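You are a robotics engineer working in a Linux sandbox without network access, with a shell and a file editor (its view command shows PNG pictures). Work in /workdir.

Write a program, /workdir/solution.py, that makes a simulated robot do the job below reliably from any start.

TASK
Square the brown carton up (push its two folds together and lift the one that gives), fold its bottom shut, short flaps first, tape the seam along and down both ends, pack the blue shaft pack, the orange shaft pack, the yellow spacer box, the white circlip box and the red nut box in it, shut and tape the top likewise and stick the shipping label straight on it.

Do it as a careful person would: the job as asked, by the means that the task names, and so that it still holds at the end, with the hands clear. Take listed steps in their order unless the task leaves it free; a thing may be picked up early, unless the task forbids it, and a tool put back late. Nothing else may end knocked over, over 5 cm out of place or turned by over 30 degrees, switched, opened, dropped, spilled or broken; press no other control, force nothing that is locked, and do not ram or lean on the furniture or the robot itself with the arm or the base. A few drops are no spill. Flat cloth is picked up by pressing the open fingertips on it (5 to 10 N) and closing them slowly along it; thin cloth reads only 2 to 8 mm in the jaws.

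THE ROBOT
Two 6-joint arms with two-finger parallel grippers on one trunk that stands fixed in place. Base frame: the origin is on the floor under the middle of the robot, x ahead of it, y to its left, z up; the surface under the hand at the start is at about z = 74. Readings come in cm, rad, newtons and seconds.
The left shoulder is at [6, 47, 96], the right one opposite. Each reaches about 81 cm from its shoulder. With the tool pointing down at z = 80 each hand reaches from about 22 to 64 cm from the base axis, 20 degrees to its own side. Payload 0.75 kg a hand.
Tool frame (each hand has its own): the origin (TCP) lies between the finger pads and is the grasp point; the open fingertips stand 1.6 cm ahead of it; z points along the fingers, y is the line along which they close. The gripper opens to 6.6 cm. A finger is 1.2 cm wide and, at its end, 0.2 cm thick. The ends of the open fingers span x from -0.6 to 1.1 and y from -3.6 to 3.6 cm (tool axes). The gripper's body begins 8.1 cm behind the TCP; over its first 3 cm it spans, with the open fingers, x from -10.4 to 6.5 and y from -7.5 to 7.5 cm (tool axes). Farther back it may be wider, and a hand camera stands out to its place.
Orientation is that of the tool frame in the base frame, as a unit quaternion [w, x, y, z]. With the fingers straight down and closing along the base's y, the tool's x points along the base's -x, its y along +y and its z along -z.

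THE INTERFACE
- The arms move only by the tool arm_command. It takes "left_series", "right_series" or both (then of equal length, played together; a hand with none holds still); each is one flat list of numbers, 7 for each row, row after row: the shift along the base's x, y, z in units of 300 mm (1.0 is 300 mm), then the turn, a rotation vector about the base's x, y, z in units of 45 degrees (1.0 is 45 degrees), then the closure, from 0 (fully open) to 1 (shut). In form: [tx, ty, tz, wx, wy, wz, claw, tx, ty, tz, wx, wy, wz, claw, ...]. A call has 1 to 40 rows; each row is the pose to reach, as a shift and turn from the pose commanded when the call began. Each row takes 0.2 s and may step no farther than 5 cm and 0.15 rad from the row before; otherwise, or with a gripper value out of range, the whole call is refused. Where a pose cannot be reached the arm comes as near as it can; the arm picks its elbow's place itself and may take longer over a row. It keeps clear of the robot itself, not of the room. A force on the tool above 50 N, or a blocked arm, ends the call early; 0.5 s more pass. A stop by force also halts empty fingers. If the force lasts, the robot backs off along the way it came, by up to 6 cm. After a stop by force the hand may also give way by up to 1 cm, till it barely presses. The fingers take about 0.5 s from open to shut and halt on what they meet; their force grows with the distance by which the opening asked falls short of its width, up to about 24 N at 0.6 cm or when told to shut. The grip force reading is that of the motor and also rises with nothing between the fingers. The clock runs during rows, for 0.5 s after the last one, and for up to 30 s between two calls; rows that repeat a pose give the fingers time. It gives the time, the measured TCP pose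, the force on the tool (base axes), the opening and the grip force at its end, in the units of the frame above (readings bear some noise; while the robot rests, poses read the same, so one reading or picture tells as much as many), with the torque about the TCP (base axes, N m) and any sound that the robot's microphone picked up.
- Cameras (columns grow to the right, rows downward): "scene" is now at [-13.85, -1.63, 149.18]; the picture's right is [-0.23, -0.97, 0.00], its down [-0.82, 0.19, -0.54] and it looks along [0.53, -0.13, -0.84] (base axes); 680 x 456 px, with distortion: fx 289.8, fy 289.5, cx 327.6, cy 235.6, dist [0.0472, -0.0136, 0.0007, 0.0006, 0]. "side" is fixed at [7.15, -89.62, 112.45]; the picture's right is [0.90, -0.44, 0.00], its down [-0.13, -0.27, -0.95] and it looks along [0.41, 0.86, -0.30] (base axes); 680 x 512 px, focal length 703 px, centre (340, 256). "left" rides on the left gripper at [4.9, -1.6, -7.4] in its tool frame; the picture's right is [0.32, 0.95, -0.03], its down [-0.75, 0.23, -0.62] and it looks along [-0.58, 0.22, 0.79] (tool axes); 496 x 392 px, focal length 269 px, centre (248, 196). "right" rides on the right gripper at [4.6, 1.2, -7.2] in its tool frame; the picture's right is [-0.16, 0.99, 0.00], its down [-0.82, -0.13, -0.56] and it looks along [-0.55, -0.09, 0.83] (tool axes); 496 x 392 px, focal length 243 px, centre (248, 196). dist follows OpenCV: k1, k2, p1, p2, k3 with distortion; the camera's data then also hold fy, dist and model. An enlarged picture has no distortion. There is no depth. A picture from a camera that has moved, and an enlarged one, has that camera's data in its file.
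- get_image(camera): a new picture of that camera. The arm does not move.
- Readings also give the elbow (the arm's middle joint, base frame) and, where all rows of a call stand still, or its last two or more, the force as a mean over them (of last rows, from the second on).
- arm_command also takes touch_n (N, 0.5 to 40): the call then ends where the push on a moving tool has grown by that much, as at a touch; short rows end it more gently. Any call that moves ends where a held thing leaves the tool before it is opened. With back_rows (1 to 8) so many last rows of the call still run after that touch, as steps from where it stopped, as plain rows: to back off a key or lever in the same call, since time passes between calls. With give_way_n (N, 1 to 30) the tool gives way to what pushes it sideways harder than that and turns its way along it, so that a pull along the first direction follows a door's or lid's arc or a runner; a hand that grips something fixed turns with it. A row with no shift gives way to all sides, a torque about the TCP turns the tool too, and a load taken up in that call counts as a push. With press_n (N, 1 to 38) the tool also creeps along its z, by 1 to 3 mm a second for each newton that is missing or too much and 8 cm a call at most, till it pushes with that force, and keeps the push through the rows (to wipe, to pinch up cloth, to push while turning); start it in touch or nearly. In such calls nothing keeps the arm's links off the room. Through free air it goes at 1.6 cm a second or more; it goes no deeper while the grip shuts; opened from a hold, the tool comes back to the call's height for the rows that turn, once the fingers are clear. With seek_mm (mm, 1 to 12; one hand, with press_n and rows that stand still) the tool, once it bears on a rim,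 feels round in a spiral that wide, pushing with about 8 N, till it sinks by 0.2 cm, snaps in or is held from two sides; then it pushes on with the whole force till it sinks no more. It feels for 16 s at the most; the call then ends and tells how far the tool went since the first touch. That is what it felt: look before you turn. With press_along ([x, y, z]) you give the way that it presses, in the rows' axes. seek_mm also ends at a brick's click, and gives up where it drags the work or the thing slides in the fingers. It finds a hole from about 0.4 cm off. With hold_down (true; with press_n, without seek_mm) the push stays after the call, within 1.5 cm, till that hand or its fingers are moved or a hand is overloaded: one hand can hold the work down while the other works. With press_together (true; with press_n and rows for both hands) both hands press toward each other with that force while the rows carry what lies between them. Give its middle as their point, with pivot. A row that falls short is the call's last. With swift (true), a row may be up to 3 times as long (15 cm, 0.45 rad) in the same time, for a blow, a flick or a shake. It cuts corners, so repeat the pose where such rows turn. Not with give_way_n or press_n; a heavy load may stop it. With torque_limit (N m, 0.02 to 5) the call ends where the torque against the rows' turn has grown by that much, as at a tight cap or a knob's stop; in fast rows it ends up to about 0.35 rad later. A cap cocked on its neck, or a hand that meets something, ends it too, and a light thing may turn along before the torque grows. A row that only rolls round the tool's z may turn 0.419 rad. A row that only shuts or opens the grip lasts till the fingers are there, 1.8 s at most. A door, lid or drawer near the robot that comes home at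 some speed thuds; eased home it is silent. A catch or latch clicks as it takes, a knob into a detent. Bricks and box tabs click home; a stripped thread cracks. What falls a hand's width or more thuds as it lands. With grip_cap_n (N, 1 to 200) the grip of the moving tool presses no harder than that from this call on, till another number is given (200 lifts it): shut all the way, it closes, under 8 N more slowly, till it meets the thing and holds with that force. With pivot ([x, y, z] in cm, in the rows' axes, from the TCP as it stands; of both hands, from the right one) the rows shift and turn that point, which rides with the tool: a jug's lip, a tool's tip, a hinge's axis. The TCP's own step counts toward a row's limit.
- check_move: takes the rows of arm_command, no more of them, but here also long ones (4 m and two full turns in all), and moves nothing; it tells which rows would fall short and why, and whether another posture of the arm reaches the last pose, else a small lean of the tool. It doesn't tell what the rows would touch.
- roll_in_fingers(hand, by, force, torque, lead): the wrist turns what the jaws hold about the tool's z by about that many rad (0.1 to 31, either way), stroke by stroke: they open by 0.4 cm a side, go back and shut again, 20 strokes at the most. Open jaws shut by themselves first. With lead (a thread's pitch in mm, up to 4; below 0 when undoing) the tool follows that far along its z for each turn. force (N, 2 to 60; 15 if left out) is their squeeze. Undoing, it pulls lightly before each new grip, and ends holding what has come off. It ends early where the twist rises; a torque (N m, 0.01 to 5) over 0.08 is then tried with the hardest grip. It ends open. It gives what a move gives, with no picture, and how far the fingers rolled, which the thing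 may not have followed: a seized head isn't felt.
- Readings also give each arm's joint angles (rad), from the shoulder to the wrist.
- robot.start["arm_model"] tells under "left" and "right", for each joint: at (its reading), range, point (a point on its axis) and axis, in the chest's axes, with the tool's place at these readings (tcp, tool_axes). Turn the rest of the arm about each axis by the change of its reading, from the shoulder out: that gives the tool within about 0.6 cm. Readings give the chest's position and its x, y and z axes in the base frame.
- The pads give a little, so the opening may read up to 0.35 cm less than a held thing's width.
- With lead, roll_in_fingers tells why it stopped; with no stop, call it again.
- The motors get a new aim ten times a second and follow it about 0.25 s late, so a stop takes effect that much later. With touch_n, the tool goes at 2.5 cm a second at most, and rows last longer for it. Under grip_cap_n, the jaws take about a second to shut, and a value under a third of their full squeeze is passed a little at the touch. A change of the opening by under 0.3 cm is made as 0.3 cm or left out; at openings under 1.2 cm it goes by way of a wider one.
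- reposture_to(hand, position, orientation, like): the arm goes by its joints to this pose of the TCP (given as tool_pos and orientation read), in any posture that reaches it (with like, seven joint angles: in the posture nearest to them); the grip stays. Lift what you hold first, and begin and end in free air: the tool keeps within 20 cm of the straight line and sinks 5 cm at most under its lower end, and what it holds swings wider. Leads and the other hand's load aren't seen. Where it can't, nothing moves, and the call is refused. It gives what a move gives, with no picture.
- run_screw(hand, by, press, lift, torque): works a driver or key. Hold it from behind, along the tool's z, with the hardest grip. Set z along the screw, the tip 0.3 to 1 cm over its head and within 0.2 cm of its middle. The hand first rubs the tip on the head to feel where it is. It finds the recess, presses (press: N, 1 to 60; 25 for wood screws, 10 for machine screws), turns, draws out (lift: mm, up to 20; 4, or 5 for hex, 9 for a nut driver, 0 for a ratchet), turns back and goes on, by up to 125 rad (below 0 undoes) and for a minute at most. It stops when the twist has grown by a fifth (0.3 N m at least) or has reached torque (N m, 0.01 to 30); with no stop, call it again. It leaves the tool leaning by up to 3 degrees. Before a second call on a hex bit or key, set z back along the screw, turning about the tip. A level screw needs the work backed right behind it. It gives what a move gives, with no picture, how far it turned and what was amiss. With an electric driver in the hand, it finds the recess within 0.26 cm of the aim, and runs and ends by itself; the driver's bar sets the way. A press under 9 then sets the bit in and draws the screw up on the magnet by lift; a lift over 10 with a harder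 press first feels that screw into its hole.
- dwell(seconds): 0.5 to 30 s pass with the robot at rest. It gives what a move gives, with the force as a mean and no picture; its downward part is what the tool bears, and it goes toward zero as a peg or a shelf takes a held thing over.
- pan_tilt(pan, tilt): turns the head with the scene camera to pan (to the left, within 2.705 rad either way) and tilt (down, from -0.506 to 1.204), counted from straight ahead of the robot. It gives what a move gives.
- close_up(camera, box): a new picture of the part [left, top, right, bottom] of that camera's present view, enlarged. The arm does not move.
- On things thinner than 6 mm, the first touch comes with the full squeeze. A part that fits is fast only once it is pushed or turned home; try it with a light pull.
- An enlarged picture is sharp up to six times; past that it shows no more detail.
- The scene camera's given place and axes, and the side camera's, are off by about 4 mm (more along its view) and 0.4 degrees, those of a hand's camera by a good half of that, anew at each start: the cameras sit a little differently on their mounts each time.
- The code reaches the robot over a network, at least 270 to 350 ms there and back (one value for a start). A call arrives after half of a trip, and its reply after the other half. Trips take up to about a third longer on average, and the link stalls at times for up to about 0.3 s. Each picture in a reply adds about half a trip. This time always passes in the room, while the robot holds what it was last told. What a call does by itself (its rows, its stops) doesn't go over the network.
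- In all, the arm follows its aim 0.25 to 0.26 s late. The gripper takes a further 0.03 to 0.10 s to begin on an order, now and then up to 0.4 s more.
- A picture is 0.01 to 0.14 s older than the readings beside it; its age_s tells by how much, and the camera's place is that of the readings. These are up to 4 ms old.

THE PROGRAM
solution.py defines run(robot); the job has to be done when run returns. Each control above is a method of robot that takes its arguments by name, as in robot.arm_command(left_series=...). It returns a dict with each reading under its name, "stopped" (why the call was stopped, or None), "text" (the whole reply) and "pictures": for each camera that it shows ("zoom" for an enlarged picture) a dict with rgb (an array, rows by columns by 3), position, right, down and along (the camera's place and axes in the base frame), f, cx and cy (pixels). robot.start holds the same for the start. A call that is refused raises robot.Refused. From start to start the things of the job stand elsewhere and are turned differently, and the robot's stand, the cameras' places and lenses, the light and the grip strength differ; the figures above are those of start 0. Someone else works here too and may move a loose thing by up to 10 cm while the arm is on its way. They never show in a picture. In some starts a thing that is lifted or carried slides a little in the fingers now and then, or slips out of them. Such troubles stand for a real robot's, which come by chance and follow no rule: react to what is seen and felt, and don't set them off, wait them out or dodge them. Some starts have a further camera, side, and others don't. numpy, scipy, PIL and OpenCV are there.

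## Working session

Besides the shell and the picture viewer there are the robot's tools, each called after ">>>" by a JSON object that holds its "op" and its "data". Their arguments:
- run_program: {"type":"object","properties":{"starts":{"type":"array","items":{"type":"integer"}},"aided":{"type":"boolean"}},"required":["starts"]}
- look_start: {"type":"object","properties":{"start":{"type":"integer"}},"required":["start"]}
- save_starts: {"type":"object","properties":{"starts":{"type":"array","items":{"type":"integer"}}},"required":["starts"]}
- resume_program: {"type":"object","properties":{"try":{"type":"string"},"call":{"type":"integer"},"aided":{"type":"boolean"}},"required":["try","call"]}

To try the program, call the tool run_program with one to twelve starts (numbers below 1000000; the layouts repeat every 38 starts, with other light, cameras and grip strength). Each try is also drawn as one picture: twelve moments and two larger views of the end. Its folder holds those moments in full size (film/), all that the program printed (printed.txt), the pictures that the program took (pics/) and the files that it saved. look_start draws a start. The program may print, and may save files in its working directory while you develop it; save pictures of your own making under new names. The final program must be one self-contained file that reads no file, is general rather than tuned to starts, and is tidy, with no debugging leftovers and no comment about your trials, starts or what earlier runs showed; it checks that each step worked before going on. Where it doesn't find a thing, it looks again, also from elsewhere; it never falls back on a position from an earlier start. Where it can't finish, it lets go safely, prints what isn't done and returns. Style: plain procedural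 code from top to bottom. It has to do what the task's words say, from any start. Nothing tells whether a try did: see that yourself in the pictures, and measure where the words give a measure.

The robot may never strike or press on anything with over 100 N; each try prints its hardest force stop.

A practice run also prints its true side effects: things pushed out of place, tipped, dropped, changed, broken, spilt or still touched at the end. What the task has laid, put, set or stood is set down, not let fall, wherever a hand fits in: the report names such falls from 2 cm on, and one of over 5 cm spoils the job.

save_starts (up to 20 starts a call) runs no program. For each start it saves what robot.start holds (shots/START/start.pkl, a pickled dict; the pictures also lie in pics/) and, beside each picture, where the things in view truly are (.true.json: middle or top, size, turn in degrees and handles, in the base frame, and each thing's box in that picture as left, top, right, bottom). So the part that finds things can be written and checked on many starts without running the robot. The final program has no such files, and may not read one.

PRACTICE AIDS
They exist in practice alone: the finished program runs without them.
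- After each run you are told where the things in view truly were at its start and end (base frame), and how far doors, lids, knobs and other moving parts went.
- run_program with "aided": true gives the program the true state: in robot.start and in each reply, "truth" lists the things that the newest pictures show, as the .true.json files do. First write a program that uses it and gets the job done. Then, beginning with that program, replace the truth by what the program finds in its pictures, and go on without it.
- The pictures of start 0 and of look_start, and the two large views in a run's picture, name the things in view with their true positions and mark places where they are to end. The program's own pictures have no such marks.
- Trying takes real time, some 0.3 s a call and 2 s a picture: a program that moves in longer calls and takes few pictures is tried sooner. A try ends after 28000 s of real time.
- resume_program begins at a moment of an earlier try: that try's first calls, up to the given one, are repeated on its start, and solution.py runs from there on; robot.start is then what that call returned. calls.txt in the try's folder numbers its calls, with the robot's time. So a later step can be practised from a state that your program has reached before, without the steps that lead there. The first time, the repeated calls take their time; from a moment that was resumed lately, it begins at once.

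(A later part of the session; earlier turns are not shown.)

```bash
cd /workdir && cat prog/e_calibrate.py prog/f_square.py prog/dev.py; cat tools/build.py tools/l.sh; cat exp/f3.py
```

```text
# ------------------------------------------------------------------ calibration

FINGER_END = np.array([[0.09 + 0.47 * i, 3.37 + 0.09 * j, 0] for i in (-1, 1) for j in (-1, 1)])
FINGER_SHAPE = np.vstack([FINGER_END, [[-0.9, 3.3, -3], [0.5, 3.3, -3], [-1.55, 4.8, -3], [1.2, 4.8, -3]]])
ARM_SPREAD = np.r_[np.radians([0.8, 0.35, 0.35, 2.5, 2, 2]), 0.55, 0.3, 0.12, np.radians([0.25, 0.25])]
CAMERA_SPREAD = np.r_[0.35, 0.35, 0.45, np.radians([0.35, 0.35, 0.35])]


def showing_postures(hand, overview, count):
    """Postures that show the fingertips to the scene camera against something light, and that tell most about the arm."""
    chance, n = np.random.default_rng(count), 4000
    tips = chance.uniform([24, -22, 9], [60, 60, 28], (n, 3)) * [1, SIDE[hand], 1] + world["table"] * Z
    sight = unit(tips - overview["place"])
    z = unit(chance.normal(size=(n, 3)) - 0.7 * Z)
    y = unit(np.cross(z, 0.5 * chance.normal(size=(n, 3)) - sight))
    options = postures_for(hand, tips, np.stack([np.cross(y, z), y, z], -1))
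    joints = options[np.arange(n), np.abs(options[..., 3]).argmin(1)]
    light = cv2.erode(cv2.blur(overview["rgb"].max(2), (3, 3)), np.ones((15, 15), np.uint8))
    pixels = project(overview, tips + 3.3 * np.array([y, -y]))[0].astype(np.float32)
    backdrop = cv2.remap(light, pixels, None, cv2.INTER_NEAREST).min(0)
    middles, radii = arm_balls(hand, joints, FULL_OPENING)
    body = (middles - tips[:, None])[:, 2 * len(FINGER_BALLS):]
    aside = length(body - np.minimum(body @ sight[..., None], 0) * sight[:, None]) - radii[2 * len(FINGER_BALLS):]
    usable = ((joint_margin(joints) > 0.2) & (np.abs((z * sight).sum(1)) < 0.6) & (np.abs((y * sight).sum(1)) < 0.55)
              & (z[:, 2] < 0.1) & (backdrop > 0.8 * np.percentile(backdrop, 70)) & (aside.min(1) > 4.5))
    usable[usable] = clearance(hand, joints[usable], FULL_OPENING) > 5
    joints, across = joints[usable], np.eye(3) - sight[usable, :, None] * sight[usable, None]

    def as_seen(calibration):
        points, axes = arm_points(hand, joints, calibration)[:2]
        return (across @ (points[..., None] + axes[..., 1:2] * [3.3, -3.3])).reshape(len(joints), 6)

    rates = np.stack([as_seen(change) - as_seen(AS_BUILT) for change in np.diag(ARM_SPREAD)], -1) / 0.07
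    lessons, known, chosen = np.swapaxes(rates, 1, 2) @ rates, np.eye(len(ARM_SPREAD)), []
    for _ in range(count):
        gains = np.linalg.slogdet(known + lessons)[1]
        gains[chosen] = 0
        chosen.append(gains.argmax())
        known += lessons[chosen[-1]]
    return list(joints[chosen])


def fingertip_sights(hand):
    """Pictures the fingers open and shut. Gives planes through the camera that touch the open fingertips: (joints, finger, normal)."""
    views = {arms[hand]["opening"] > 3: look_closely(pose_sent(hand)[0], 7)}
    set_jaws(0 if True in views else FULL_OPENING, [hand])
    views[arms[hand]["opening"] > 3] = look_closely(pose_sent(hand)[0], 7)
    view = views[True]
    change = colour_logs(view).max(2) - colour_logs(views[False]).max(2)
    dark = cv2.medianBlur(np.uint8(change - np.median(change) < -0.22), 3) > 0
    tip, axes = arm_points(hand, view["joints"][hand])[:2]
    scale, centre = pixels_per_cm(view, tip), project(view, tip)[0]
    reach = int(6 * scale)
    window = dict(view, rgb=np.zeros((2 * reach + 1,) * 2), centre=view["centre"] - centre + reach)
    fingers = silhouette(window, [tip + FINGER_SHAPE * [1, finger, 1] @ axes.T for finger in (-1, 1)]).astype(np.float32)
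    ring = cv2.dilate(fingers, np.ones((int(1.4 * scale),) * 2, np.uint8)) - fingers
    grid = np.moveaxis(np.indices(dark.shape)[::-1], 0, -1)
    match = cv2.filter2D(dark.astype(np.float32), -1, fingers / fingers.sum() - ring / ring.sum()) * (length(grid - centre) < 4 * scale)
    dev_view("tips" + hand, view, dark=np.packbits(dark), match=match.max())  # dev
    if match.max() < 0.45:
        return []
    sights = []
    for finger in (-1, 1):
        end, root = project(view, tip + np.array([[0, 3.3 * finger, 0], [0, 3.45 * finger, -1]]) @ axes.T)[0]
        around = length(grid - (end + grid.reshape(-1, 2)[match.argmax()] - centre)) < 1.2 * scale
        patches = cv2.connectedComponents(np.uint8(dark & around))[1]
        pixels = grid[(patches > 0) & (np.bincount(patches.ravel())[patches] > 30)]
        for angle in (-45, 45) if len(pixels) else ():
            normal = turn(Z, angle)[:2, :2] @ unit(end - root)
            farthest = ((pixels - view["centre"]) @ normal).max() + 0.5
            sights.append((view["joints"][hand], finger, unit(np.append(normal * view["focal"], -farthest))))
    return sights


def fit_calibration(overview, sights):
    """Sets the calibration of the arms and the scene camera from the sights; gives for each hand how many of them it explains."""
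    spread = np.r_[ARM_SPREAD, ARM_SPREAD, CAMERA_SPREAD]
    columns = {hand: [np.array(column) for column in zip(*sights[hand])] for hand in HANDS if sights[hand]}

    def misses(steps):
        arms["left"]["calibration"], arms["right"]["calibration"], world["camera"] = np.split(steps * spread, [11, 22])
        place, camera_axes = camera_pose(overview)
        found = {}
        for hand, (joints, fingers, normals) in columns.items():
            tips, axes = arm_points(hand, joints)[:2]
            corners = tips[:, None] + (FINGER_END * (X + Z + fingers[:, None, None] * Y)) @ np.swapaxes(axes, 1, 2)
            found[hand] = ((corners - place) @ camera_axes * normals[:, None]).sum(-1).max(1)
        return found

    def misfit(steps, tolerance):
        off = np.concatenate([[], *misses(steps).values()]) / tolerance
        return np.r_[2 * np.sign(off) * np.sqrt(np.log1p(off ** 2)), steps]

    steps = np.zeros(len(spread))
    for tolerance in (0.5, 0.12):
        steps = least_squares(misfit, steps, args=(tolerance,)).x
    left_over = misses(steps)
    note("calibration", {h: (len(e), np.median(np.abs(e)) * 10, int((np.abs(e) > 0.15).sum())) for h, e in left_over.items()}, steps.round(1))  # dev
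    return {hand: (np.abs(left_over.get(hand, [])) < 0.15).sum() for hand in HANDS}


def calibrate():
    """Finds where the fingertips truly are for given joint readings, as the scene camera sees them."""
    overview = look("scene")
    sights, explained = {hand: [] for hand in HANDS}, dict.fromkeys(HANDS, 0)
    for count in (12, 6, 7):
        for hand in (hand for hand in HANDS if explained[hand] < 38):
            postures = showing_postures(hand, overview, count)
            while postures:
                postures.sort(key=lambda joints: -np.abs(joints - arms[hand]["joints"]).max())
                travel_to_posture(hand, postures.pop(), arms[hand]["opening"])
                sights[hand] += fingertip_sights(hand)
            park(hand)
        explained = fit_calibration(overview, sights)
        if min(explained.values()) >= 38:
            return
    raise Trouble("the scene camera does not make out the fingertips")


def feel_table():
    """Finds the table's height by a light touch on the flat carton, beside its left fold."""
    middle, axes, half = find(CARTON)
    spot, fingers = middle - 19.5 * axes[:, 0] + 0.7 * Z, tool(lean(axes[:, 0], 40), x=-Z)
    travel("left", [(spot + 6 * Z, fingers, 0), (spot - 2 * Z, fingers, 0)])
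    move(left=[(spot + 1.5 * Z, fingers, 0)])
    for depth in (0.6, 1.1, 1.6, 2.1):
        move(step=0.5, hold=1, left=[(spot - depth * Z, fingers, 0)])
        height = pose_now("left")[0][2]
        show("touch", ["left"])  # dev
        if height > spot[2] - depth + 0.55:
            world.update({"table": height - 1.45, "table felt": True})
            note("table", world["table"], "by size", middle[2] - half[2])  # dev
            move(left=[(spot + 8 * Z, fingers, 0)])
            park("left")
            return
    raise Trouble("the carton is not felt where it is seen")


def survey():
    """Finds all things roughly, calibrates clear of them, and then finds them exactly."""
    solids["back of the table"] = [([102, 0, 90], np.eye(3), [25, 100, 25])]
    things = (CARTON, LABEL, GUN, *PACKS, *sorted(BOXES, key=lambda name: "white" in name))
    views = look_around()
    for name in things:
        if not searched_out(name, views):
            find(name)
    calibrate()
    feel_table()
    for name in things:
        find(name)
# ------------------------------------------------------------------ squaring the carton

def fit_carton(blocks, guesses, spread):
    """Fits blocks(numbers) to a new picture of the carton."""
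    def shape(numbers):
        return as_parts(blocks(numbers))

    for border in (5, 14):
        view = look_closely(np.vstack([part for guess in guesses for part in shape(guess)]), border)
        hidden = hidden_part(view)
        numbers, agreement, seen = max((fit_outline(view, edge_pixels(mask, hidden), hidden, shape, guesses, np.array(spread))
                                        for mask in colour_masks(view, "brown")), key=lambda fit: fit[1] * fit[2])
        dev_view("carton", view, parts=shape(numbers), guesses=guesses)  # dev
        note("carton fit", numbers, agreement, seen); angles()  # dev
        if agreement > 0.7 and seen > 0.3:
            solids[CARTON] = blocks(numbers)
            return numbers
        shifts = [np.pad(shift, (0, len(spread) - 3)) for shift in itertools.product(range(-9, 10, 3), range(-9, 10, 3), (-15, 0, 15))]
        guesses = [guess + shift for guess in guesses[len(guesses) // 6::max(len(guesses) // 3, 1)] for shift in shifts]
    raise Trouble("the carton is not as expected")


def lying_frame(x, y, yaw, corner_angle, tilt=0.0):
    """Middle and axes of the carton while it lies on a long wall with its left fold at x, y."""
    axes = turn(Z, yaw) @ turn(Y, -tilt) @ turn(X, 90)
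    return [x, y, world["table"] + MAT + BOARD] + axes @ (HALF_LENGTH * X + HALF_WIDTH * heading(corner_angle)), axes


def see_lying(fold, u, angles_to_try, tilts=(0,)):
    """Gives the lying carton's left fold, its u and the angle at that fold."""
    x, y, yaw, angle, _ = fit_carton(lambda n: carton_blocks(*lying_frame(*n), OPEN, OPEN, n[3]),
                                     [np.array([*fold[:2], yaw_of(u), angle, tilt]) for angle in angles_to_try for tilt in tilts],
                                     [2, 2, 8, 15, 0.3 + max(tilts)])
    return np.array([x, y, fold[2]]), heading(yaw), angle


def square_up():
    """Pushes the flat carton's folds together, lifts the right one, and folds it on until it stays square."""
    middle, axes, _ = find(CARTON)
    u, slide = axes[:, 0], 7.0
    fold = (middle - 21.5 * u) * FLAT + (world["table"] + MAT + BOARD) * Z

    def stop_at(along, up, slant, swivel):
        toward = turn(Z, swivel) @ u
        return fold + (along - 0.5) * u + up * Z, tool(lean(toward, slant), x=toward), 0

    def lifter_at(angle, along, slant, up=0.0):
        c, s = cos_sin(angle)
        tip = fold + (along + 2 * HALF_LENGTH + 2 * HALF_WIDTH * c + 0.5 + 0.3 * s) * u + (2 * HALF_WIDTH * s - 0.55 + up) * Z
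        return tip, tool(lean(-u, slant), x=-u), 3.3

    near_work = (CARTON, "table", "left", "right")
    slant, swivel = roomiest("left", sorted(itertools.product((22, 17, 28, 34, 40, 46), (0, 20, -20, 40)), key=lambda o: abs(o[0] - 22) + abs(o[1]) / 2),
                             lambda slant, swivel: [stop_at(-1.5, 6, slant, swivel), stop_at(-1.5, 0, slant, swivel),
                                                    stop_at(slide, 0, max(slant, 34), swivel)], near_work)
    right_slant, = roomiest("right", [(22,), (18,), (14,), (10,)], lambda slant: [lifter_at(2, 1.5, slant, 6), lifter_at(2, 1.5, slant)], near_work)
    travel("left", [stop_at(-1.5, 6, slant, swivel), stop_at(slide, 0, slant, swivel)])
    travel("right", [lifter_at(2, 1.5, right_slant, 6), lifter_at(2, 0, right_slant), lifter_at(90, slide, 22), lifter_at(150, slide, 32)])
    move(left=[stop_at(-1.5, 1.5, slant, swivel)], right=[lifter_at(2, 1.5, right_slant, 1.5)])
    move(step=0.6, left=[stop_at(-1.2, 0, slant, swivel), stop_at(0, 0, slant, swivel)], right=[lifter_at(2, 1.2, right_slant), lifter_at(2, 0, right_slant)])
    show("down")  # dev
    exert(left=12 * u, right=-12 * u)
    show("push")  # dev
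    move(step=0.5, right=[lifter_at(16, 0.3, right_slant)])
    for force in (17, 22, 27):
        show("lift")  # dev
        if see_lying(fold, u, (2, 9, 16, 24), (0, 5))[2] > 9:
            break
        exert(left=force * u, right=-force * u)
    move(step=1, push={"left": 4 * u, "right": -4 * u}, left=[stop_at(0, 0, slant, swivel)], right=[lifter_at(24, 0, right_slant)])
    steps = [(angle, (angle - 24) / 66) for angle in range(30, 91, 6)]
    move(step=1, left=[stop_at(slide * t, 0.5 * t, slant + t * max(34 - slant, 0), swivel) for _, t in steps],
         right=[lifter_at(angle, slide * t, right_slant + t * (22 - right_slant)) for angle, t in steps])
    show("up"); see_lying(fold + slide * u, u, (2, 45, 70, 90))  # dev
    exert(left=0 * u, right=-3 * u - 3 * Z)
    move(left=[shifted("left", Z - 2 * u), shifted("left", 20 * Z - 14 * u)])
    park("left")
    fold, u, angle = see_lying(fold + slide * u, u, (2, 45, 70, 90))
    for top in (120, 135, 150):
        move(step=1, right=[lifter_at(a, 0, 22 + (a - 90) / 6) for a in range(top - 25 if top == 120 else top - 10, top + 1, 5)])
        show("over", ["right"]); see_lying(fold, u, (90, 105, top))  # dev
    move(step=1, push={"right": 0 * Z}, right=[lifter_at(a, 0, 22 + (a - 90) / 6, 0.5) for a in range(145, 99, -5)])
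    move(right=[shifted("right", 1.5 * Z + 4 * u), shifted("right", 10 * Z + 15 * u)])
    fold, u, angle = see_lying(fold, u, (60, 75, 90, 105))


# ---- dev only
import pickle, base64, json, builtins, time, traceback, zlib
np.set_printoptions(precision=2, suppress=True, linewidth=220)
DEV = {'n': 0, 'truth': {}, 'clock': 0}
_log = open('log.txt', 'w'); _jl = open('joints.txt', 'w')
def _f(a):
    if isinstance(a, (float, np.floating)): return f'{a:.2f}'
    if isinstance(a, dict): return '{' + ' '.join(f'{k}:{_f(v)}' for k, v in a.items()) + '}'
    if isinstance(a, (list, tuple)): return '(' + ' '.join(_f(v) for v in a) + ')'
    return str(a)
def note(*a): builtins.print(DEV['n'], *map(_f, a), file=_log, flush=True)
def dev_reply(control, r):
    DEV['n'] += 1; DEV['clock'] = r.get('clock', DEV['clock'])
    for t in r.get('truth') or []: DEV['truth'][t['name']] = dict(t, n=DEV['n'])
    if control not in ('get_image', 'close_up', 'pan_tilt'):
        extra = [l[:170] for l in r['text'].split('\n') if l and not l.startswith(('clock', 'left_', 'right_', 'chest', 'head', 'left joints', 'right joints', 'stops so far'))]
        if extra: note('!', extra)
def dev_moved(hand, row, stop, options):
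    builtins.print(json.dumps([DEV['n'], hand, list(row), list(joints_now(hand)), list(reading(hand, 'wrist_force')), bool(stop), bool(arms[hand]['exact']), bool(arms[hand]['holds'])]), file=_jl, flush=True)
    if np.abs(joints_now(hand) - row[6:12]).max() > 0.3 and not stop: note('OFF POSTURE', hand, joints_now(hand), row[6:12])
def dev_unreachable(hand, cut):
    o = postures_for(hand, cut[0], cut[1]); m = joint_margin(o); k = m.max(1).argmin()
    note('UNREACHABLE', hand, 'now', arms[hand]['joints'], 'worst', k, len(o), cut[0][k], o[k, 0], o[k, 1], 'first', o[0, 0], 'last', o[-1, 0])
def dev_state(): return dict(arms=arms, world=world, solids=solids, things=things, DEV=DEV, link={k: v for k, v in link.items() if k != 'robot'})
def ckpt(name=''):
    pickle.dump(dev_state(), open(f"state_{DEV['n']}.pkl", 'wb')); note('CKPT', name, 't', DEV['clock'], 'cpu', time.process_time())
def dev_resume(robot):
    s = pickle.loads(zlib.decompress(base64.b64decode(STATE)))
    for k, v in s.items(): globals()[k].update(v)
    link['robot'] = robot
    if not things:
        old = dict(solids); solids.clear()
        for n, b in old.items():
            if n != 'feeder': note_place(n, b)
def dev_view(tag, view, **more):
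    v = dict(view); v['rgb'] = cv2.imencode('.png', view['rgb'])[1]
    pickle.dump(dict(tag=tag, view={k: x for k, x in v.items() if k == 'rgb' or np.size(x) < 50}, **dev_state(), **more), open(f"view_{DEV['n']:04d}_{tag}.pkl", 'wb'))
def show(tag='', hands=HANDS):
    for h in hands:
        p, R = pose_now(h); pc, Rc, _ = pose_sent(h)
        note(tag, h[0], 'p', p, 'dp', p - pc, 'dR', np.degrees(vector_of(R @ Rc.T)).round(1), 'F', reading(h, 'wrist_force'), 'w', reading(h, 'width'))
def angles(tag=''):
    T = DEV['truth']; c = T.get('brown carton')
    if c: note(tag, 'carton', c['centre'], c['yaw'], c['tilt'], '' if c['n'] == DEV['n'] else '(old)', {k[13:].replace(' flap', '').replace('bottom', 'B').replace('top', 'T').replace(' ', ''): str(t['now']) for k, t in sorted(T.items()) if 'now' in t and t['n'] == DEV['n'] and min(abs(t['now']), abs(t['now'] - 90)) > 1.5})
def dev_main(robot, job):
    try:
        if STATE: dev_resume(robot)
        for t in robot.start.get('truth') or []: DEV['truth'][t['name']] = dict(t, n=DEV['n'])
        job(robot)
    except Exception as e:
        note('CRASH', type(e).__name__, str(e)[:250], [f'{f.name}:{f.lineno}' for f in traceback.extract_tb(e.__traceback__)][1:])
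        if 'Rb' in str(type(robot)): raise
    ckpt('end')
def dev_spotted(name, view, fit):
    t = DEV['truth'].get(name.replace('white ship', 'ship')); m, ax, half = things[name]; e = ''
    if t and t['n'] == DEV['n']:
        c = np.array(t['centre']) + (8 * heading(t['yaw']) + 0.3 * Z if name == CARTON else 0); d = m - c
        e = ('err', d - DEV.get('gauge', 0), round((yaw_of(ax[:, 0]) - t['yaw'] + 45) % 90 - 45, 1))
        if name == CARTON and world['table felt'] and 'gauge' not in DEV: DEV['gauge'] = d
    if world['table felt']: note('spotted', name, view['camera'], fit[0], fit[1], m, round(yaw_of(ax[:, 0]), 1), *e)
# build.py final | build.py [exp.py|-] [run call]
import sys,base64,glob,zlib,re
src='\n\n'.join(open(f).read() for f in sorted(glob.glob('/workdir/prog/[a-z]_*.py')))
a=sys.argv[1:]
if a[:1]==['final']:
    open('/workdir/solution.py','w').write(''.join(l for l in src.splitlines(True) if not l.rstrip().endswith('# dev'))); sys.exit()
st=''
if len(a)>2: st=base64.b64encode(zlib.compress(open(glob.glob(f'/workdir/runs/{a[1]}*/state_{a[2]}.pkl')[0],'rb').read())).decode()
job=open(a[0]).read() if a and a[0]!='-' else 'job=run\n'
open('/workdir/solution.py','w').write(src+open('/workdir/prog/dev.py').read()+f'\nSTATE={st!r}\n'+job+'\ndef run(robot): dev_main(robot, job)\n')
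#!/bin/bash
# l.sh [n dirs] [grep -v pattern]: logs of the last run(s)
cd /workdir; for R in $(ls -dt runs/* | head -${1:-1} | sort); do echo "== $R"; grep -Ev "${2:-^$}" $R/log.txt | cut -c1-${W:-260}; tail -3 $R/printed.txt; done
def job(robot):
    square_up()
```

```bash
cd /workdir && cat src/steps.py; for e in 24 38 39 44 49 50; do echo "#### e$e"; cat exp/e$e.py; done
```

```text
SG={'left':1,'right':-1}
def see():
    image('scene'); angles(); return frame()
def turn_one(M1,yaw):
    M,u,w=see()
    def hold(M,u,up,claw):
        w=np.cross(Z,u); return tip_at(M+13.7*u+(9+up)*Z,tool(lean(w,15),x=-w),claw)
    enter('right',[hold(M,u,7,0.2),hold(M,u,0,0.2),hold(M1,rot(Z,yaw)@-Y,0,1)])
    go(right=hold(M,u,0,0.2),step=2); go(right=(None,None,1),hold=3)
    y0=np.degrees(np.arctan2(u[0],-u[1])); M1=np.array([M1[0],M1[1],M[2]])
    go(right=[hold(M+(M1-M)*t,rot(Z,y0+(yaw-y0)*t)@-Y,0.3,1) for t in np.linspace(0,1,7)],step=1.5,turn=0.08); see()
    go(right=(None,None,0.4),hold=2); go(right=(want('right')+7*Z,))
def shut():
    M,u,w=see()
    def push(h,ang,r,out=0,up=0):
        i=SG[h]*u; R=tool(lean(i,50),x=-Z); c,s=cs(ang)
        return tip_at(M-i*13.7+4.7*Z+r*(c*Z+s*i)+0.6*(s*Z-c*i)-out*i+up*Z,R,0.2)
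    def fork(h,ro,wd,up,back=0):
        i=SG[h]*u; o=SG[h]*w; cd,sd=cs(28); z=cd*i-sd*Z; t=sd*i+cd*Z; c,s=cs(ro); n=c*o+s*t
        R=tool(z,x=s*o-c*t)
        return tip_at(M-(13.7+back)*i+3.2*o+(4.9+1.9+up)*Z+4.5*z+n*wd/2,R,claw_for(wd))
    def both(f,l,**kw): go(**{h:[f(h,*x) for x in l] for h in HANDS},**kw)
    for h in HANDS: enter(h,[push(h,0,11,2),push(h,0,5.5,2),push(h,110,5)]+[fork(h,*x) for x in [(15,6.6,4,6),(15,6.6,-1),(75,6.6,-1),(75,2.5,-1),(75,5,0,8)]])
    both(push,[(0,5.5,2)]); both(push,[(a,5.5) for a in range(0,106,15)]+[(113,5.5)],step=1.2); see()
    both(push,[(80,5.5),(45,5.5),(45,5.5,7)]); M,u,w=see()
    both(fork,[(15,6.6,4,7),(15,6.6,4)]); both(fork,[(15,6.6,-1)],step=1); see()
    both(fork,[(a,6.6,-1) for a in (30,45,60,75)],step=1)
    both(fork,[(75,4,-0.8),(75,2.5,-0.8)],step=0.3,hold=1); show(); see()
    go(left=[fork('left',75,6.6,-0.8)],hold=1); go(left=[fork('left',75,6.6,0.9),fork('left',75,6.6,0.9,8)],step=1.5)
    M2,u2,w2=see()
    def near(tw,tz,wd,uu=-7):
        R=tool(lean(u2,45),y=w2)
        return tip_at(M2+uu*u2-tw*w2+(5.1+tz)*Z-wd/2*R[:,1]-0.6*R[:,0],R,claw_for(wd))
    go(left=(want('left')+12*Z,)); enter('left',[near(-6,10,6.6),near(-3.4,-1,6.6)]); go(left=near(-6,5,6.6))
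    go(left=[near(-4.5,3.6,6.6),near(-3.3,2.2,6.6)],step=1); see()
    go(right=[fork('right',75,4.5,-0.8)],hold=1); go(right=[fork('right',75,4.5,0.2),fork('right',75,4.5,0.8,4),fork('right',75,4.5,1.1,7)],step=1)
    go(left=[near(-2.6,0.5,5.2),near(-2,-1.5,4)],step=0.6,hold=2); show('',['left']); see()
    go(right=(want('right')+10*Z-10*w,))
LAM=33
def take_gun():
    g=S['truth']['red tape gun']; C=np.array(g['centre']); a=rot(Z,g['yaw'])@X; b=np.cross(a,Z)
    R=tool(lean(a,LAM),x=-a); p=tip_at(C-3.4*a+1.8*b-2.1*Z,R)[0]
    swing('right',(p+12*Z,R,0.2),0); swing('right',(p,R),step=1.5,hold=1); go(right=(None,None,1.0),hold=3); show('',['right']); image('right')
    p,R=pose('right'); F=np.column_stack([a,b,-Z]); S['gun']=(F.T@(p-(C+14.5*a+5.15*b)),F.T@R); S['gunhome']=(p,R)
    swing('right',(p+12*Z,R),0,step=1.5); go(right=(p+25*Z,R))
def gun_at(M,u,uu,z,ph):
    w=np.cross(Z,u); c,s=cs(ph); F=np.column_stack([s*u-c*Z,-c*u-s*Z,w])
    return (M+uu*u+z*Z+F@S['gun'][0],F@S['gun'][1])
def gun_rep(tag,M,u):
    w=np.cross(Z,u); image('scene'); g=S['truth']['red tape gun']; C=np.array(g['centre']); d=unit(np.array(g['handles'][0])-C)
    ax=unit(w-d*(w@d)); a=-rot(ax,10.4)@d; r=C+14.5*a+5.15*np.cross(ax,a); p,R=pose('right'); pc,Rc=S['want']['right']; B=np.array([u,w,Z])
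    print(S['n'],tag,'roller',B@(r-M),'phi',np.degrees(np.arctan2(a@u,-a[2])).round(1),'side',np.degrees(a@w).round(1),'dp',B@(p-pc),'dR',(B@np.degrees(rotvec(R@Rc.T))).round(1),'w',width('right'),'carton',B@(frame()[0]-M))
def yaw_of(u): return np.degrees(np.arctan2(u[0],-u[1]))
def reach_ok(h,p,R,far=58.8):
    return np.linalg.norm(p-R[:,2]*WRIST-shoulder(h))<far and max([margin(q) for q in ik_all(h,p,R)]+[-1])>0.05
def shift(M1,yaw):
    M,u,w=see(); y0=yaw_of(u); M1=np.array([M1[0],M1[1],M[2]])
    def hold(h,M,yaw,up,claw):
        u=rot(Z,yaw)@-Y; w=np.cross(Z,u); return tip_at(M-SG[h]*13.7*u+(9.5+up)*Z-0.9*SG[h]*u,tool(lean(SG[h]*u,12+up),x=-w),claw)
    def both(l,**kw): go(**{h:[hold(h,*x) for x in l] for h in HANDS},**kw)
    for h in HANDS: P=[hold(h,M,y0,7,0.1),hold(h,M,y0,0,0.1),hold(h,M1,yaw,0,1)]; swing(h,P[0],branch(h,P))
    both([(M,y0,0,0.1)],step=2); both([(M,y0,0,1)],hold=3)
    both([(M+(M1-M)*t,y0+(yaw-y0)*t,0.8,1) for t in np.linspace(0,1,7)]+[(M1,yaw,0,1)],step=1.5,turn=0.08); show(); see()
    both([(M1,yaw,0,0.3)],hold=2); both([(M1,yaw,7,0.3)])
def splay(deg=42):
    M,u,w=see()
    def both(f,l,**kw): go(**{h:[f(h,*x) for x in l] for h in HANDS},**kw)
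    def short(h,ang,up=0):
        o=-SG[h]*u; c,s=cs(ang); return tip_at(M+13.2*o+(4.7+up)*Z+6*(c*Z+s*o),tool(lean(-o,10),x=-w),1)
    both(short,[(-25,5),(-25,)]); both(short,[(a,) for a in (0,15,30,deg)],step=1,hold=1); see(); both(short,[(0,),(-15,5)]); M,u,w=see()
    def long(h,ang,up=0):
        o=SG[h]*w; c,s=cs(ang); return tip_at(M+7.6*o+(5.1+up)*Z+6*(c*Z+s*o),tool(lean(SG[h]*u+0.3*w,38),x=-SG[h]*u),1)
    for h in HANDS: P=[long(h,-20,6),long(h,deg)]; swing(h,P[0],branch(h,P))
    both(long,[(-20,)]); both(long,[(a,) for a in (0,15,30,deg)],step=1,hold=1); see(); image('side'); both(long,[(0,),(0,6)])
    go(**{h:(want(h)-SG[h]*u*22+6*Z,) for h in HANDS}); see()
def pack(name,uu,ww,floor):
    M,u,w=see(); t=S['truth'][name]; C=np.array(t['centre']); a0=rot(Z,t['yaw'])@X; L,W,H=t['size']; opts=[]
    for h in HANDS:
        d=unit((C-shoulder(h))*[1,1,0])
        for a in (a0,-a0):
            b=np.cross(Z,a); b=b*np.sign(b@d)
            for ga in (0,10,20,30):
                for be in range(0,31,5):
                    R=rot(np.cross(-Z,b),be)@tool(lean(a,ga),x=-a)
                    g=tip_at(C+(H/2-1.6)*Z+0.7*cs(be)[1]*b,R)
                    if reach_ok(h,*g[:2]): opts.append((1.5*be+ga-5*a@d+np.linalg.norm(C-shoulder(h))/10,h,ga,be,a,b,g))
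    _,h,ga,be,a,b,(p,R,_)=min(opts,key=lambda o:o[0]); print(name,h,ga,be); i=SG[h]*u
    gp=max(min(ga,15),0) if L>15 else (20 if uu*SG[h]>0 else -10 if uu*SG[h]<0 else 5)
    tl=np.degrees(np.arcsin(ww/9.7))
    while True:
        Rp=rot(np.cross(-Z,w),tl)@tool(lean(i,gp),x=-i); pp=tip_at(M+uu*u+ww*w+(floor+H-1.6+0.3)*Z,Rp)[0]
        if reach_ok(h,pp,Rp): break
        gp+=2
    for gu in range(max(gp,10),60,3):
        Ru=tool(lean(i,gu),x=-i); pu=tip_at(M+uu*0.5*u+(13.1+H+1)*Z,Ru)[0]
        if reach_ok(h,pu,Ru): break
    print('place lean',gp,gu)
    op=claw_for(min(W+2.4,6.6)); back=-unit((C-shoulder(h))*[1,1,0]); lo=p.copy(); p=p-0.4*Z
    while np.linalg.norm((lo-R[:,2]*WRIST-shoulder(h))[:2])>52: lo=lo+0.5*unit(back-X)
    hi=lo+(pu[2]-p[2])*Z; load={h:(6 if L>15 else 0)*Z}
    while not reach_ok(h,hi,R): hi=hi+back
    P=[(hi,R,op),(p-4*R[:,2],R),(p,R),(hi,R),(pu,Ru),(pp,Rp)]; swing(h,P[0],branch(h,P))
    go(**{h:P[1:3]},step=2,hold=1); image(h); go(**{h:(None,None,1)},hold=5,opts=dict(grip_cap_n=20 if L>15 else 12)); show('grip',[h]); image(h); thing(name)
    go(**{h:(lo,)},step=1.5); go(**{h:[(lo+4*Z,),(hi,)]},step=2,opts=dict(push=load)); image(h); show('up',[h]); thing(name); go(**{h:(pu,Ru)},step=2); image('side'); image(h); thing(name)
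    go(**{h:[(pp+5*Z-ww*w*0.3,Rp),(pp,Rp)]},step=1.2,hold=1,opts=dict(push={h:load[h]*0.5})); show('down',[h]); image(h); thing(name); image('side'); see()
    go(**{h:(None,None,claw_for(W+1))},hold=2,opts=dict(push={h:0*Z})); go(**{h:[(pp+5*Z-ww*w*0.3,Rp),(pu,Ru),(pu-20*i,Ru)]},step=2); image('scene'); thing(name); ckpt(name)
#### e24
def run(robot):
    begin(robot); cal20(); wall()
    z0=S['C'][2]
    c=S['truth']['brown carton']; u=rot(Z,c['yaw'])@X; w=np.cross(Z,u)
    M=np.array(c['centre'])+8.2*Z+0.6*u
    sg={'left':1,'right':-1}
    def hold(h,M,a,back,claw,yaw=0):
        Q=rot(Z,yaw)@rot(u,a); i=sg[h]*u; R=tool(lean(w,62),x=-Z)
        return tip_at(M+Q@(-9.0*w+1.5*Z-i*13.7-R[:,2]*back),Q@R,claw)
    def both(l,**kw): go(**{h:[hold(h,*x) for x in l] for h in HANDS},**kw)
    go(right=(want('right')+12*u+3*Z,))
    for h in HANDS: move(h,hold(h,M+14*Z-sg[h]*6*u,0,8,0.2),0)
    both([(M+6*Z,0,8,0.2),(M,0,6,0.2),(M,0,0,0.2)],step=2)
    both([(M,0,0,1)],hold=3); show('pinch'); wall(); image('side'); ckpt()
    M1=np.array([35,-2,M[2]+8.5])
    both([(M+4*Z,0,0,1),(M+8*Z,-25,0,1),(M1,-50,0,1)],step=1.5,turn=0.09); show(); wall(); image('side')
    both([(M1,-90,0,1,3)],step=1.5,turn=0.09); show(); wall(); image('side')
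    M2=M1.copy(); M2[2]=z0+13.2
    both([(M2,-90,0,1,3)],step=1); show(); wall(); image('side')
    S['M']=M2
    ckpt()
#### e38
def press(h,F):
    for k in range(6):
        if force(h)[2]>F: break
        go(**{h:(want(h)-min(2,(F+3-force(h)[2])/6)*Z,)},step=0.7)
    show('press',[h])
def run(robot):
    begin(robot); M,u=S['M'],S['u']; w=np.cross(Z,u); G["dryframe"]=(M,u,w)
    def gun(*a): return gun_at(M-0.5*w,u,*a)
    press('left',28); M,u,w=see()
    go(right=gun(15,1,-25),step=1)
    for uu in np.arange(14,11.9,-0.5):
        if 'rip' in go(right=gun(uu,1,-25),step=0.5)['text'].split('heard')[-1][:20]: break
    uu-=0.6; go(right=gun(uu,1,-25),step=0.5); gun_rep('in',M,u)
    go(right=gun(uu,5.6,-25),step=0.6); gun_rep('up',M,u)
    go(right=[gun(uu,6.6,-20),gun(12,6.8,-15),gun(11,5.6,-14),gun(10,5.0,-14)],step=0.5); gun_rep('corner',M,u)
    go(right=gun(-1,5.0,-14),step=1); gun_rep('top',M,u)
    R=tool(lean(u-w,45),y=u+w)
    go(left=[(want('left')+10*Z,),tip_at(M-12*u+16*w+12*Z,R,1)],step=2); ckpt()
    go(right=gun(-5,5.0,-14),step=1)
    go(right=gun(-5,9.3,-14),step=1); swing('right',gun(-5,9.3,0),1,pivot=-S['gun'][1].T@S['gun'][0]); gun_rep('swapped',M,u); print(joints('right'))
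    go(right=[gun(-5,5,0),gun(-12,5,0)],step=1); gun_rep('top',M,u); image('side'); ckpt()
    go(left=[tip_at(M-4*u+12*w+8*Z,R,1),tip_at(M-4*u+5.5*w+7*Z,R,1),tip_at(M-4*u+5.5*w+4*Z,R,1)],step=1.5); press('left',28); gun_rep('held',M,u); image('side'); ckpt()
    for a in [(-12,5.3,45),(-13.8,5.3,55),(-13.2,4,65),(-12.6,3.5,68),(-12.6,1,68)]:
        go(right=gun(*a),step=0.6,turn=0.06); gun_rep('last',M,u)
    zoom('side',M-14*u+5*Z,15)
    go(right=gun(-19,1,68),step=1); gun_rep('off',M,u); zoom('side',M-10*u+5*Z,15); ckpt()
#### e39
def run(robot):
    begin(robot); M,u=S['M'],S['u']; w=np.cross(Z,u); G["dryframe"]=(M,u,w)
    M,u,w=see(); dw=-0.5
    def gun(*a): return gun_at(M+dw*w,u,*a)
    go(right=gun(-5,5.0,-14),step=1)
    go(right=gun(-5,9.3,-14),step=1); dw=0.3; swing('right',gun(-5.5,9.3,0),1,pivot=-S['gun'][1].T@S['gun'][0])
    go(right=[gun(-5.5,5,0),gun(-8,5,0)],step=1); gun_rep('top',M,u)
    R=tool(lean(u-w,50),y=u+w)
    go(left=[tip_at(M-3*u+12*w+8*Z,R,1),tip_at(M-3*u+5.5*w+7*Z,R,1),tip_at(M-3*u+5.5*w+5.6*Z,R,1)],step=1.5); lean_on(left=-25*Z); show(); gun_rep('held',M,u); ckpt()
    M,u,w=frame(); dw=0.9
    for a in [(-12,5.2,30),(-14,5.3,50),(-15.3,5.8,62),(-15,4.6,66),(-13.3,4.4,68),(-13.3,1,68)]:
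        go(right=gun(*a),step=0.6,turn=0.08); gun_rep('last',M,u)
    image('side')
    go(right=gun(-20,1,68),step=1); gun_rep('off',M,u); lean_on(left=0*Z); go(left=[(want('left')+10*Z+5*w,),([35,25,112],DOWN)])
    go(right=gun(-20,12,60)); zoom('scene',M,20); ckpt()
    p,R=S['gunhome']; go(right=gun(-8,14,10)); swing('right',(p+33*Z,R),0); swing('right',(p+12*Z,R),0); swing('right',(p+0.8*Z,R),1,step=1.5)
    go(right=(None,None,0.2),hold=2); swing('right',(p+14*Z,R),0); go(right=(p+30*Z,)); see(); thing('red tape gun'); ckpt()
#### e44
def run(robot):
    begin(robot); M,u=S['M'],S['u']; w=np.cross(Z,u); G["dryframe"]=(M,u,w)
    M,u,w=see(); z0=M[2]-13.1; y0=np.degrees(np.arctan2(u[0],-u[1]))
    def hold(h,A,yaw,dip,roll,out=0):
        u=rot(Z,yaw)@-Y; i=SG[h]*u; R=rot(u,roll+(20 if h=='left' else 0))@tool(lean(i,90-dip),x=Z)
        return tip_at(A-i*(13.9+out+0.6*abs(cs(dip)[1])),R,0)
    def both(l,**kw): go(**{h:[hold(h,*x) for x in l] for h in HANDS},**kw)
    def carry(l):
        u=rot(Z,l[-1][1])@-Y; both(l,step=1.5,turn=0.1,opts=dict(push={h:SG[h]*u*18 for h in HANDS})); image('scene'); a=l[-1]; c=S['truth']['brown carton']; Q=rot(u,a[3]); w1=Q@np.cross(Z,u)
        slip=np.array([u,w1,Q@Z])@(np.array(c['centre'])+8.2*w1-1.5*Q@Z-a[0])
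        print(a[2:],c['n']==S['n'],'slip',slip,'defl',[float(((pose(h)[0]-want(h))@u).round(2)) for h in HANDS],'F',[float((force(h)@u).round(1)) for h in HANDS])
    A=M+2.5*Z; B=np.array([39,-15,A[2]])
    for h in HANDS: P=[hold(h,*x) for x in [(A+14*Z,y0,-40,180,3),(A,y0,-15,180),(B,30,-15,180),(B+12*Z,30,-30,180,3)]]; swing(h,P[0],branch(h,P))
    both([(A,y0,-15,180,2),(A,y0,-15,180)]); lean_on(**{h:SG[h]*u*18 for h in HANDS}); carry([(A+Z,y0,-15,180),(B+Z,30,-15,180),(B,30,-15,180)]); lean_on(left=0*Z,right=0*Z); both([(B,30,-15,180,3),(B+12*Z,30,-30,180,3)])
    G["dryframe"]=(B-2.5*Z,rot(Z,30)@-Y,rot(Z,30)@X)
    M,u,w=see(); y0=np.degrees(np.arctan2(u[0],-u[1])); ckpt()
    A=M-1.5*Z; C=np.array([41,-15,z0+5.3+1.5]); L=[]
    for r in range(0,181,10):
        c,s=cs(r); p=A+(C-A)*r/180; p[2]=z0+min(2.5+(11.6 if c>0 else 6.8)*abs(c)+20*s,21)
        L.append((p+3*s*Y,y0+(25-y0)*r/180-10*s,17*c,r))
    for h in HANDS: P=[hold(h,*x) for x in [(A+14*Z,y0,25,0,3),(A,y0,17,0)]+L]; swing(h,P[0],branch(h,P))
    both([(A,y0,17,0,2),(A,y0,17,0)],step=1.5); lean_on(**{h:SG[h]*u*18 for h in HANDS}); image('side'); ckpt()
    for k in range(0,19,4): carry(L[k:k+4]); image('side')
    carry([(C,25,-17,180)])
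    lean_on(left=0*Z,right=0*Z); both([(C+Z,25,-25,180,2)],step=1); go(**{h:(want(h)+17*Z,) for h in HANDS}); M,u,w=see(); ckpt()
#### e49
def lab(tag):
    for k,t in S['truth'].items():
        if 'label' in k and 'feeder' not in k and t['n']==S['n']: print(S['n'],tag,{a:b for a,b in t.items() if a not in('box','n')})
def run(robot):
    begin(robot); M,u=S['M'],S['u']; w=np.cross(Z,u); G["dryframe"]=(M,u,w); h='left'
    t=S['truth']['shipping label']; C=np.array(t['centre']); a=rot(Z,t['yaw'])@Y; E=C-5.7*a; print(t, S['truth']['label feeder'])
    zoom('side',E,7)
    R=tool(lean(a,65),y=Z); p=tip_at(E+1.6*a,R)[0]
    P=[(p-4*a+14*Z,R,0.6),(p-4*a,R),(p,R),(p+12*Z,R)]; swing(h,P[0],branch(h,P))
    go(left=P[1:3],step=1.5,hold=1); show('',[h]); zoom('side',E,7); image(h); lab('at')
    go(left=(None,None,1),hold=4); show('',[h]); zoom('side',E,7); lab('pinch'); ckpt()
    for d in (-a+Z,-2*a+3*Z,-4*a+6*Z,-6*a+12*Z):
        go(left=(p+d,),step=0.7); show('',[h]); zoom('side',C+d/2,10); lab('lift')
    image(h); ckpt()
#### e50
def lab(tag):
    M,u=S['M'],S['u']; w=np.cross(Z,u)
    for k,t in S['truth'].items():
        if 'label' in k and 'feeder' not in k and t['n']==S['n']: print(S['n'],tag,np.array([u,w,Z])@(t['centre']-M),t['yaw'],t['tilt'],t['foot_top_z']-M[2],'carton',S['truth']['brown carton']['centre'],S['truth']['brown carton']['yaw'])
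def run(robot):
    begin(robot); M,u=S['M'],S['u']; w=np.cross(Z,u); G["dryframe"]=(M,u,w); h='left'; T=M+5.35*Z
    zoom('side',[78,-12,80],12)
    def L(uu,z,dip,claw=1): return tip_at(T+uu*u+3*w+z*Z,tool(lean(u,90-dip),y=Z),claw)
    def Rr(uu,z,claw=0.4,ww=3): return tip_at(T+uu*u+ww*w+z*Z,tool(lean(-u,30),x=u),claw)
    def pic(t): zoom('side',T+3*w,11); lab(t)
    swing(h,L(-3,12,40)); pic('above')
    go(left=L(-3,7,45),step=1); pic('touch')
    go(left=L(-3.6,4,45),step=0.7); pic('4')
    go(left=L(-3.6,2,45),step=0.7); pic('2'); ckpt()
    P=[Rr(9,12),Rr(4.3,0)]; swing('right',P[0],branch('right',P)); go(right=[Rr(4.6,2),Rr(4.3,0.2)],step=1.5); lean_on(right=-8*Z); show(); pic('press')
    go(left=L(-3.6,2,45,0.75),hold=3); pic('open')
    go(left=L(-6.5,3.5,45,0.75),step=0.5); pic('back')
    go(left=L(-12,8,45,0.75),step=1); pic('away'); lean_on(right=0*Z); go(right=Rr(8,10)); pic('free'); zoom('scene',T,16); ckpt()
```

```bash
cd /workdir; ls runs | tail -40; df -h . | tail -1
```

```text
032_start20
033_start20
034_start20
035_start20
036_start20
037_start20
038_start20
039_start20
040_start20
041_start20
042_start20
043_start20
044_start20
045_start20
046_start20
047_start20
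048_start20
049_start20
050_start20
051_start20
052_start20
053_start20
054_start20
055_start20
056_start20
057_start20
058_start20
059_start20
060_start20
061_start15
061_start20
061_start21
061_start27
061_start3
061_start4
062_start20
062_start21
062_start27
063_start21
064_start21
/dev/vda        252G  2.6G   79G   4% /
```

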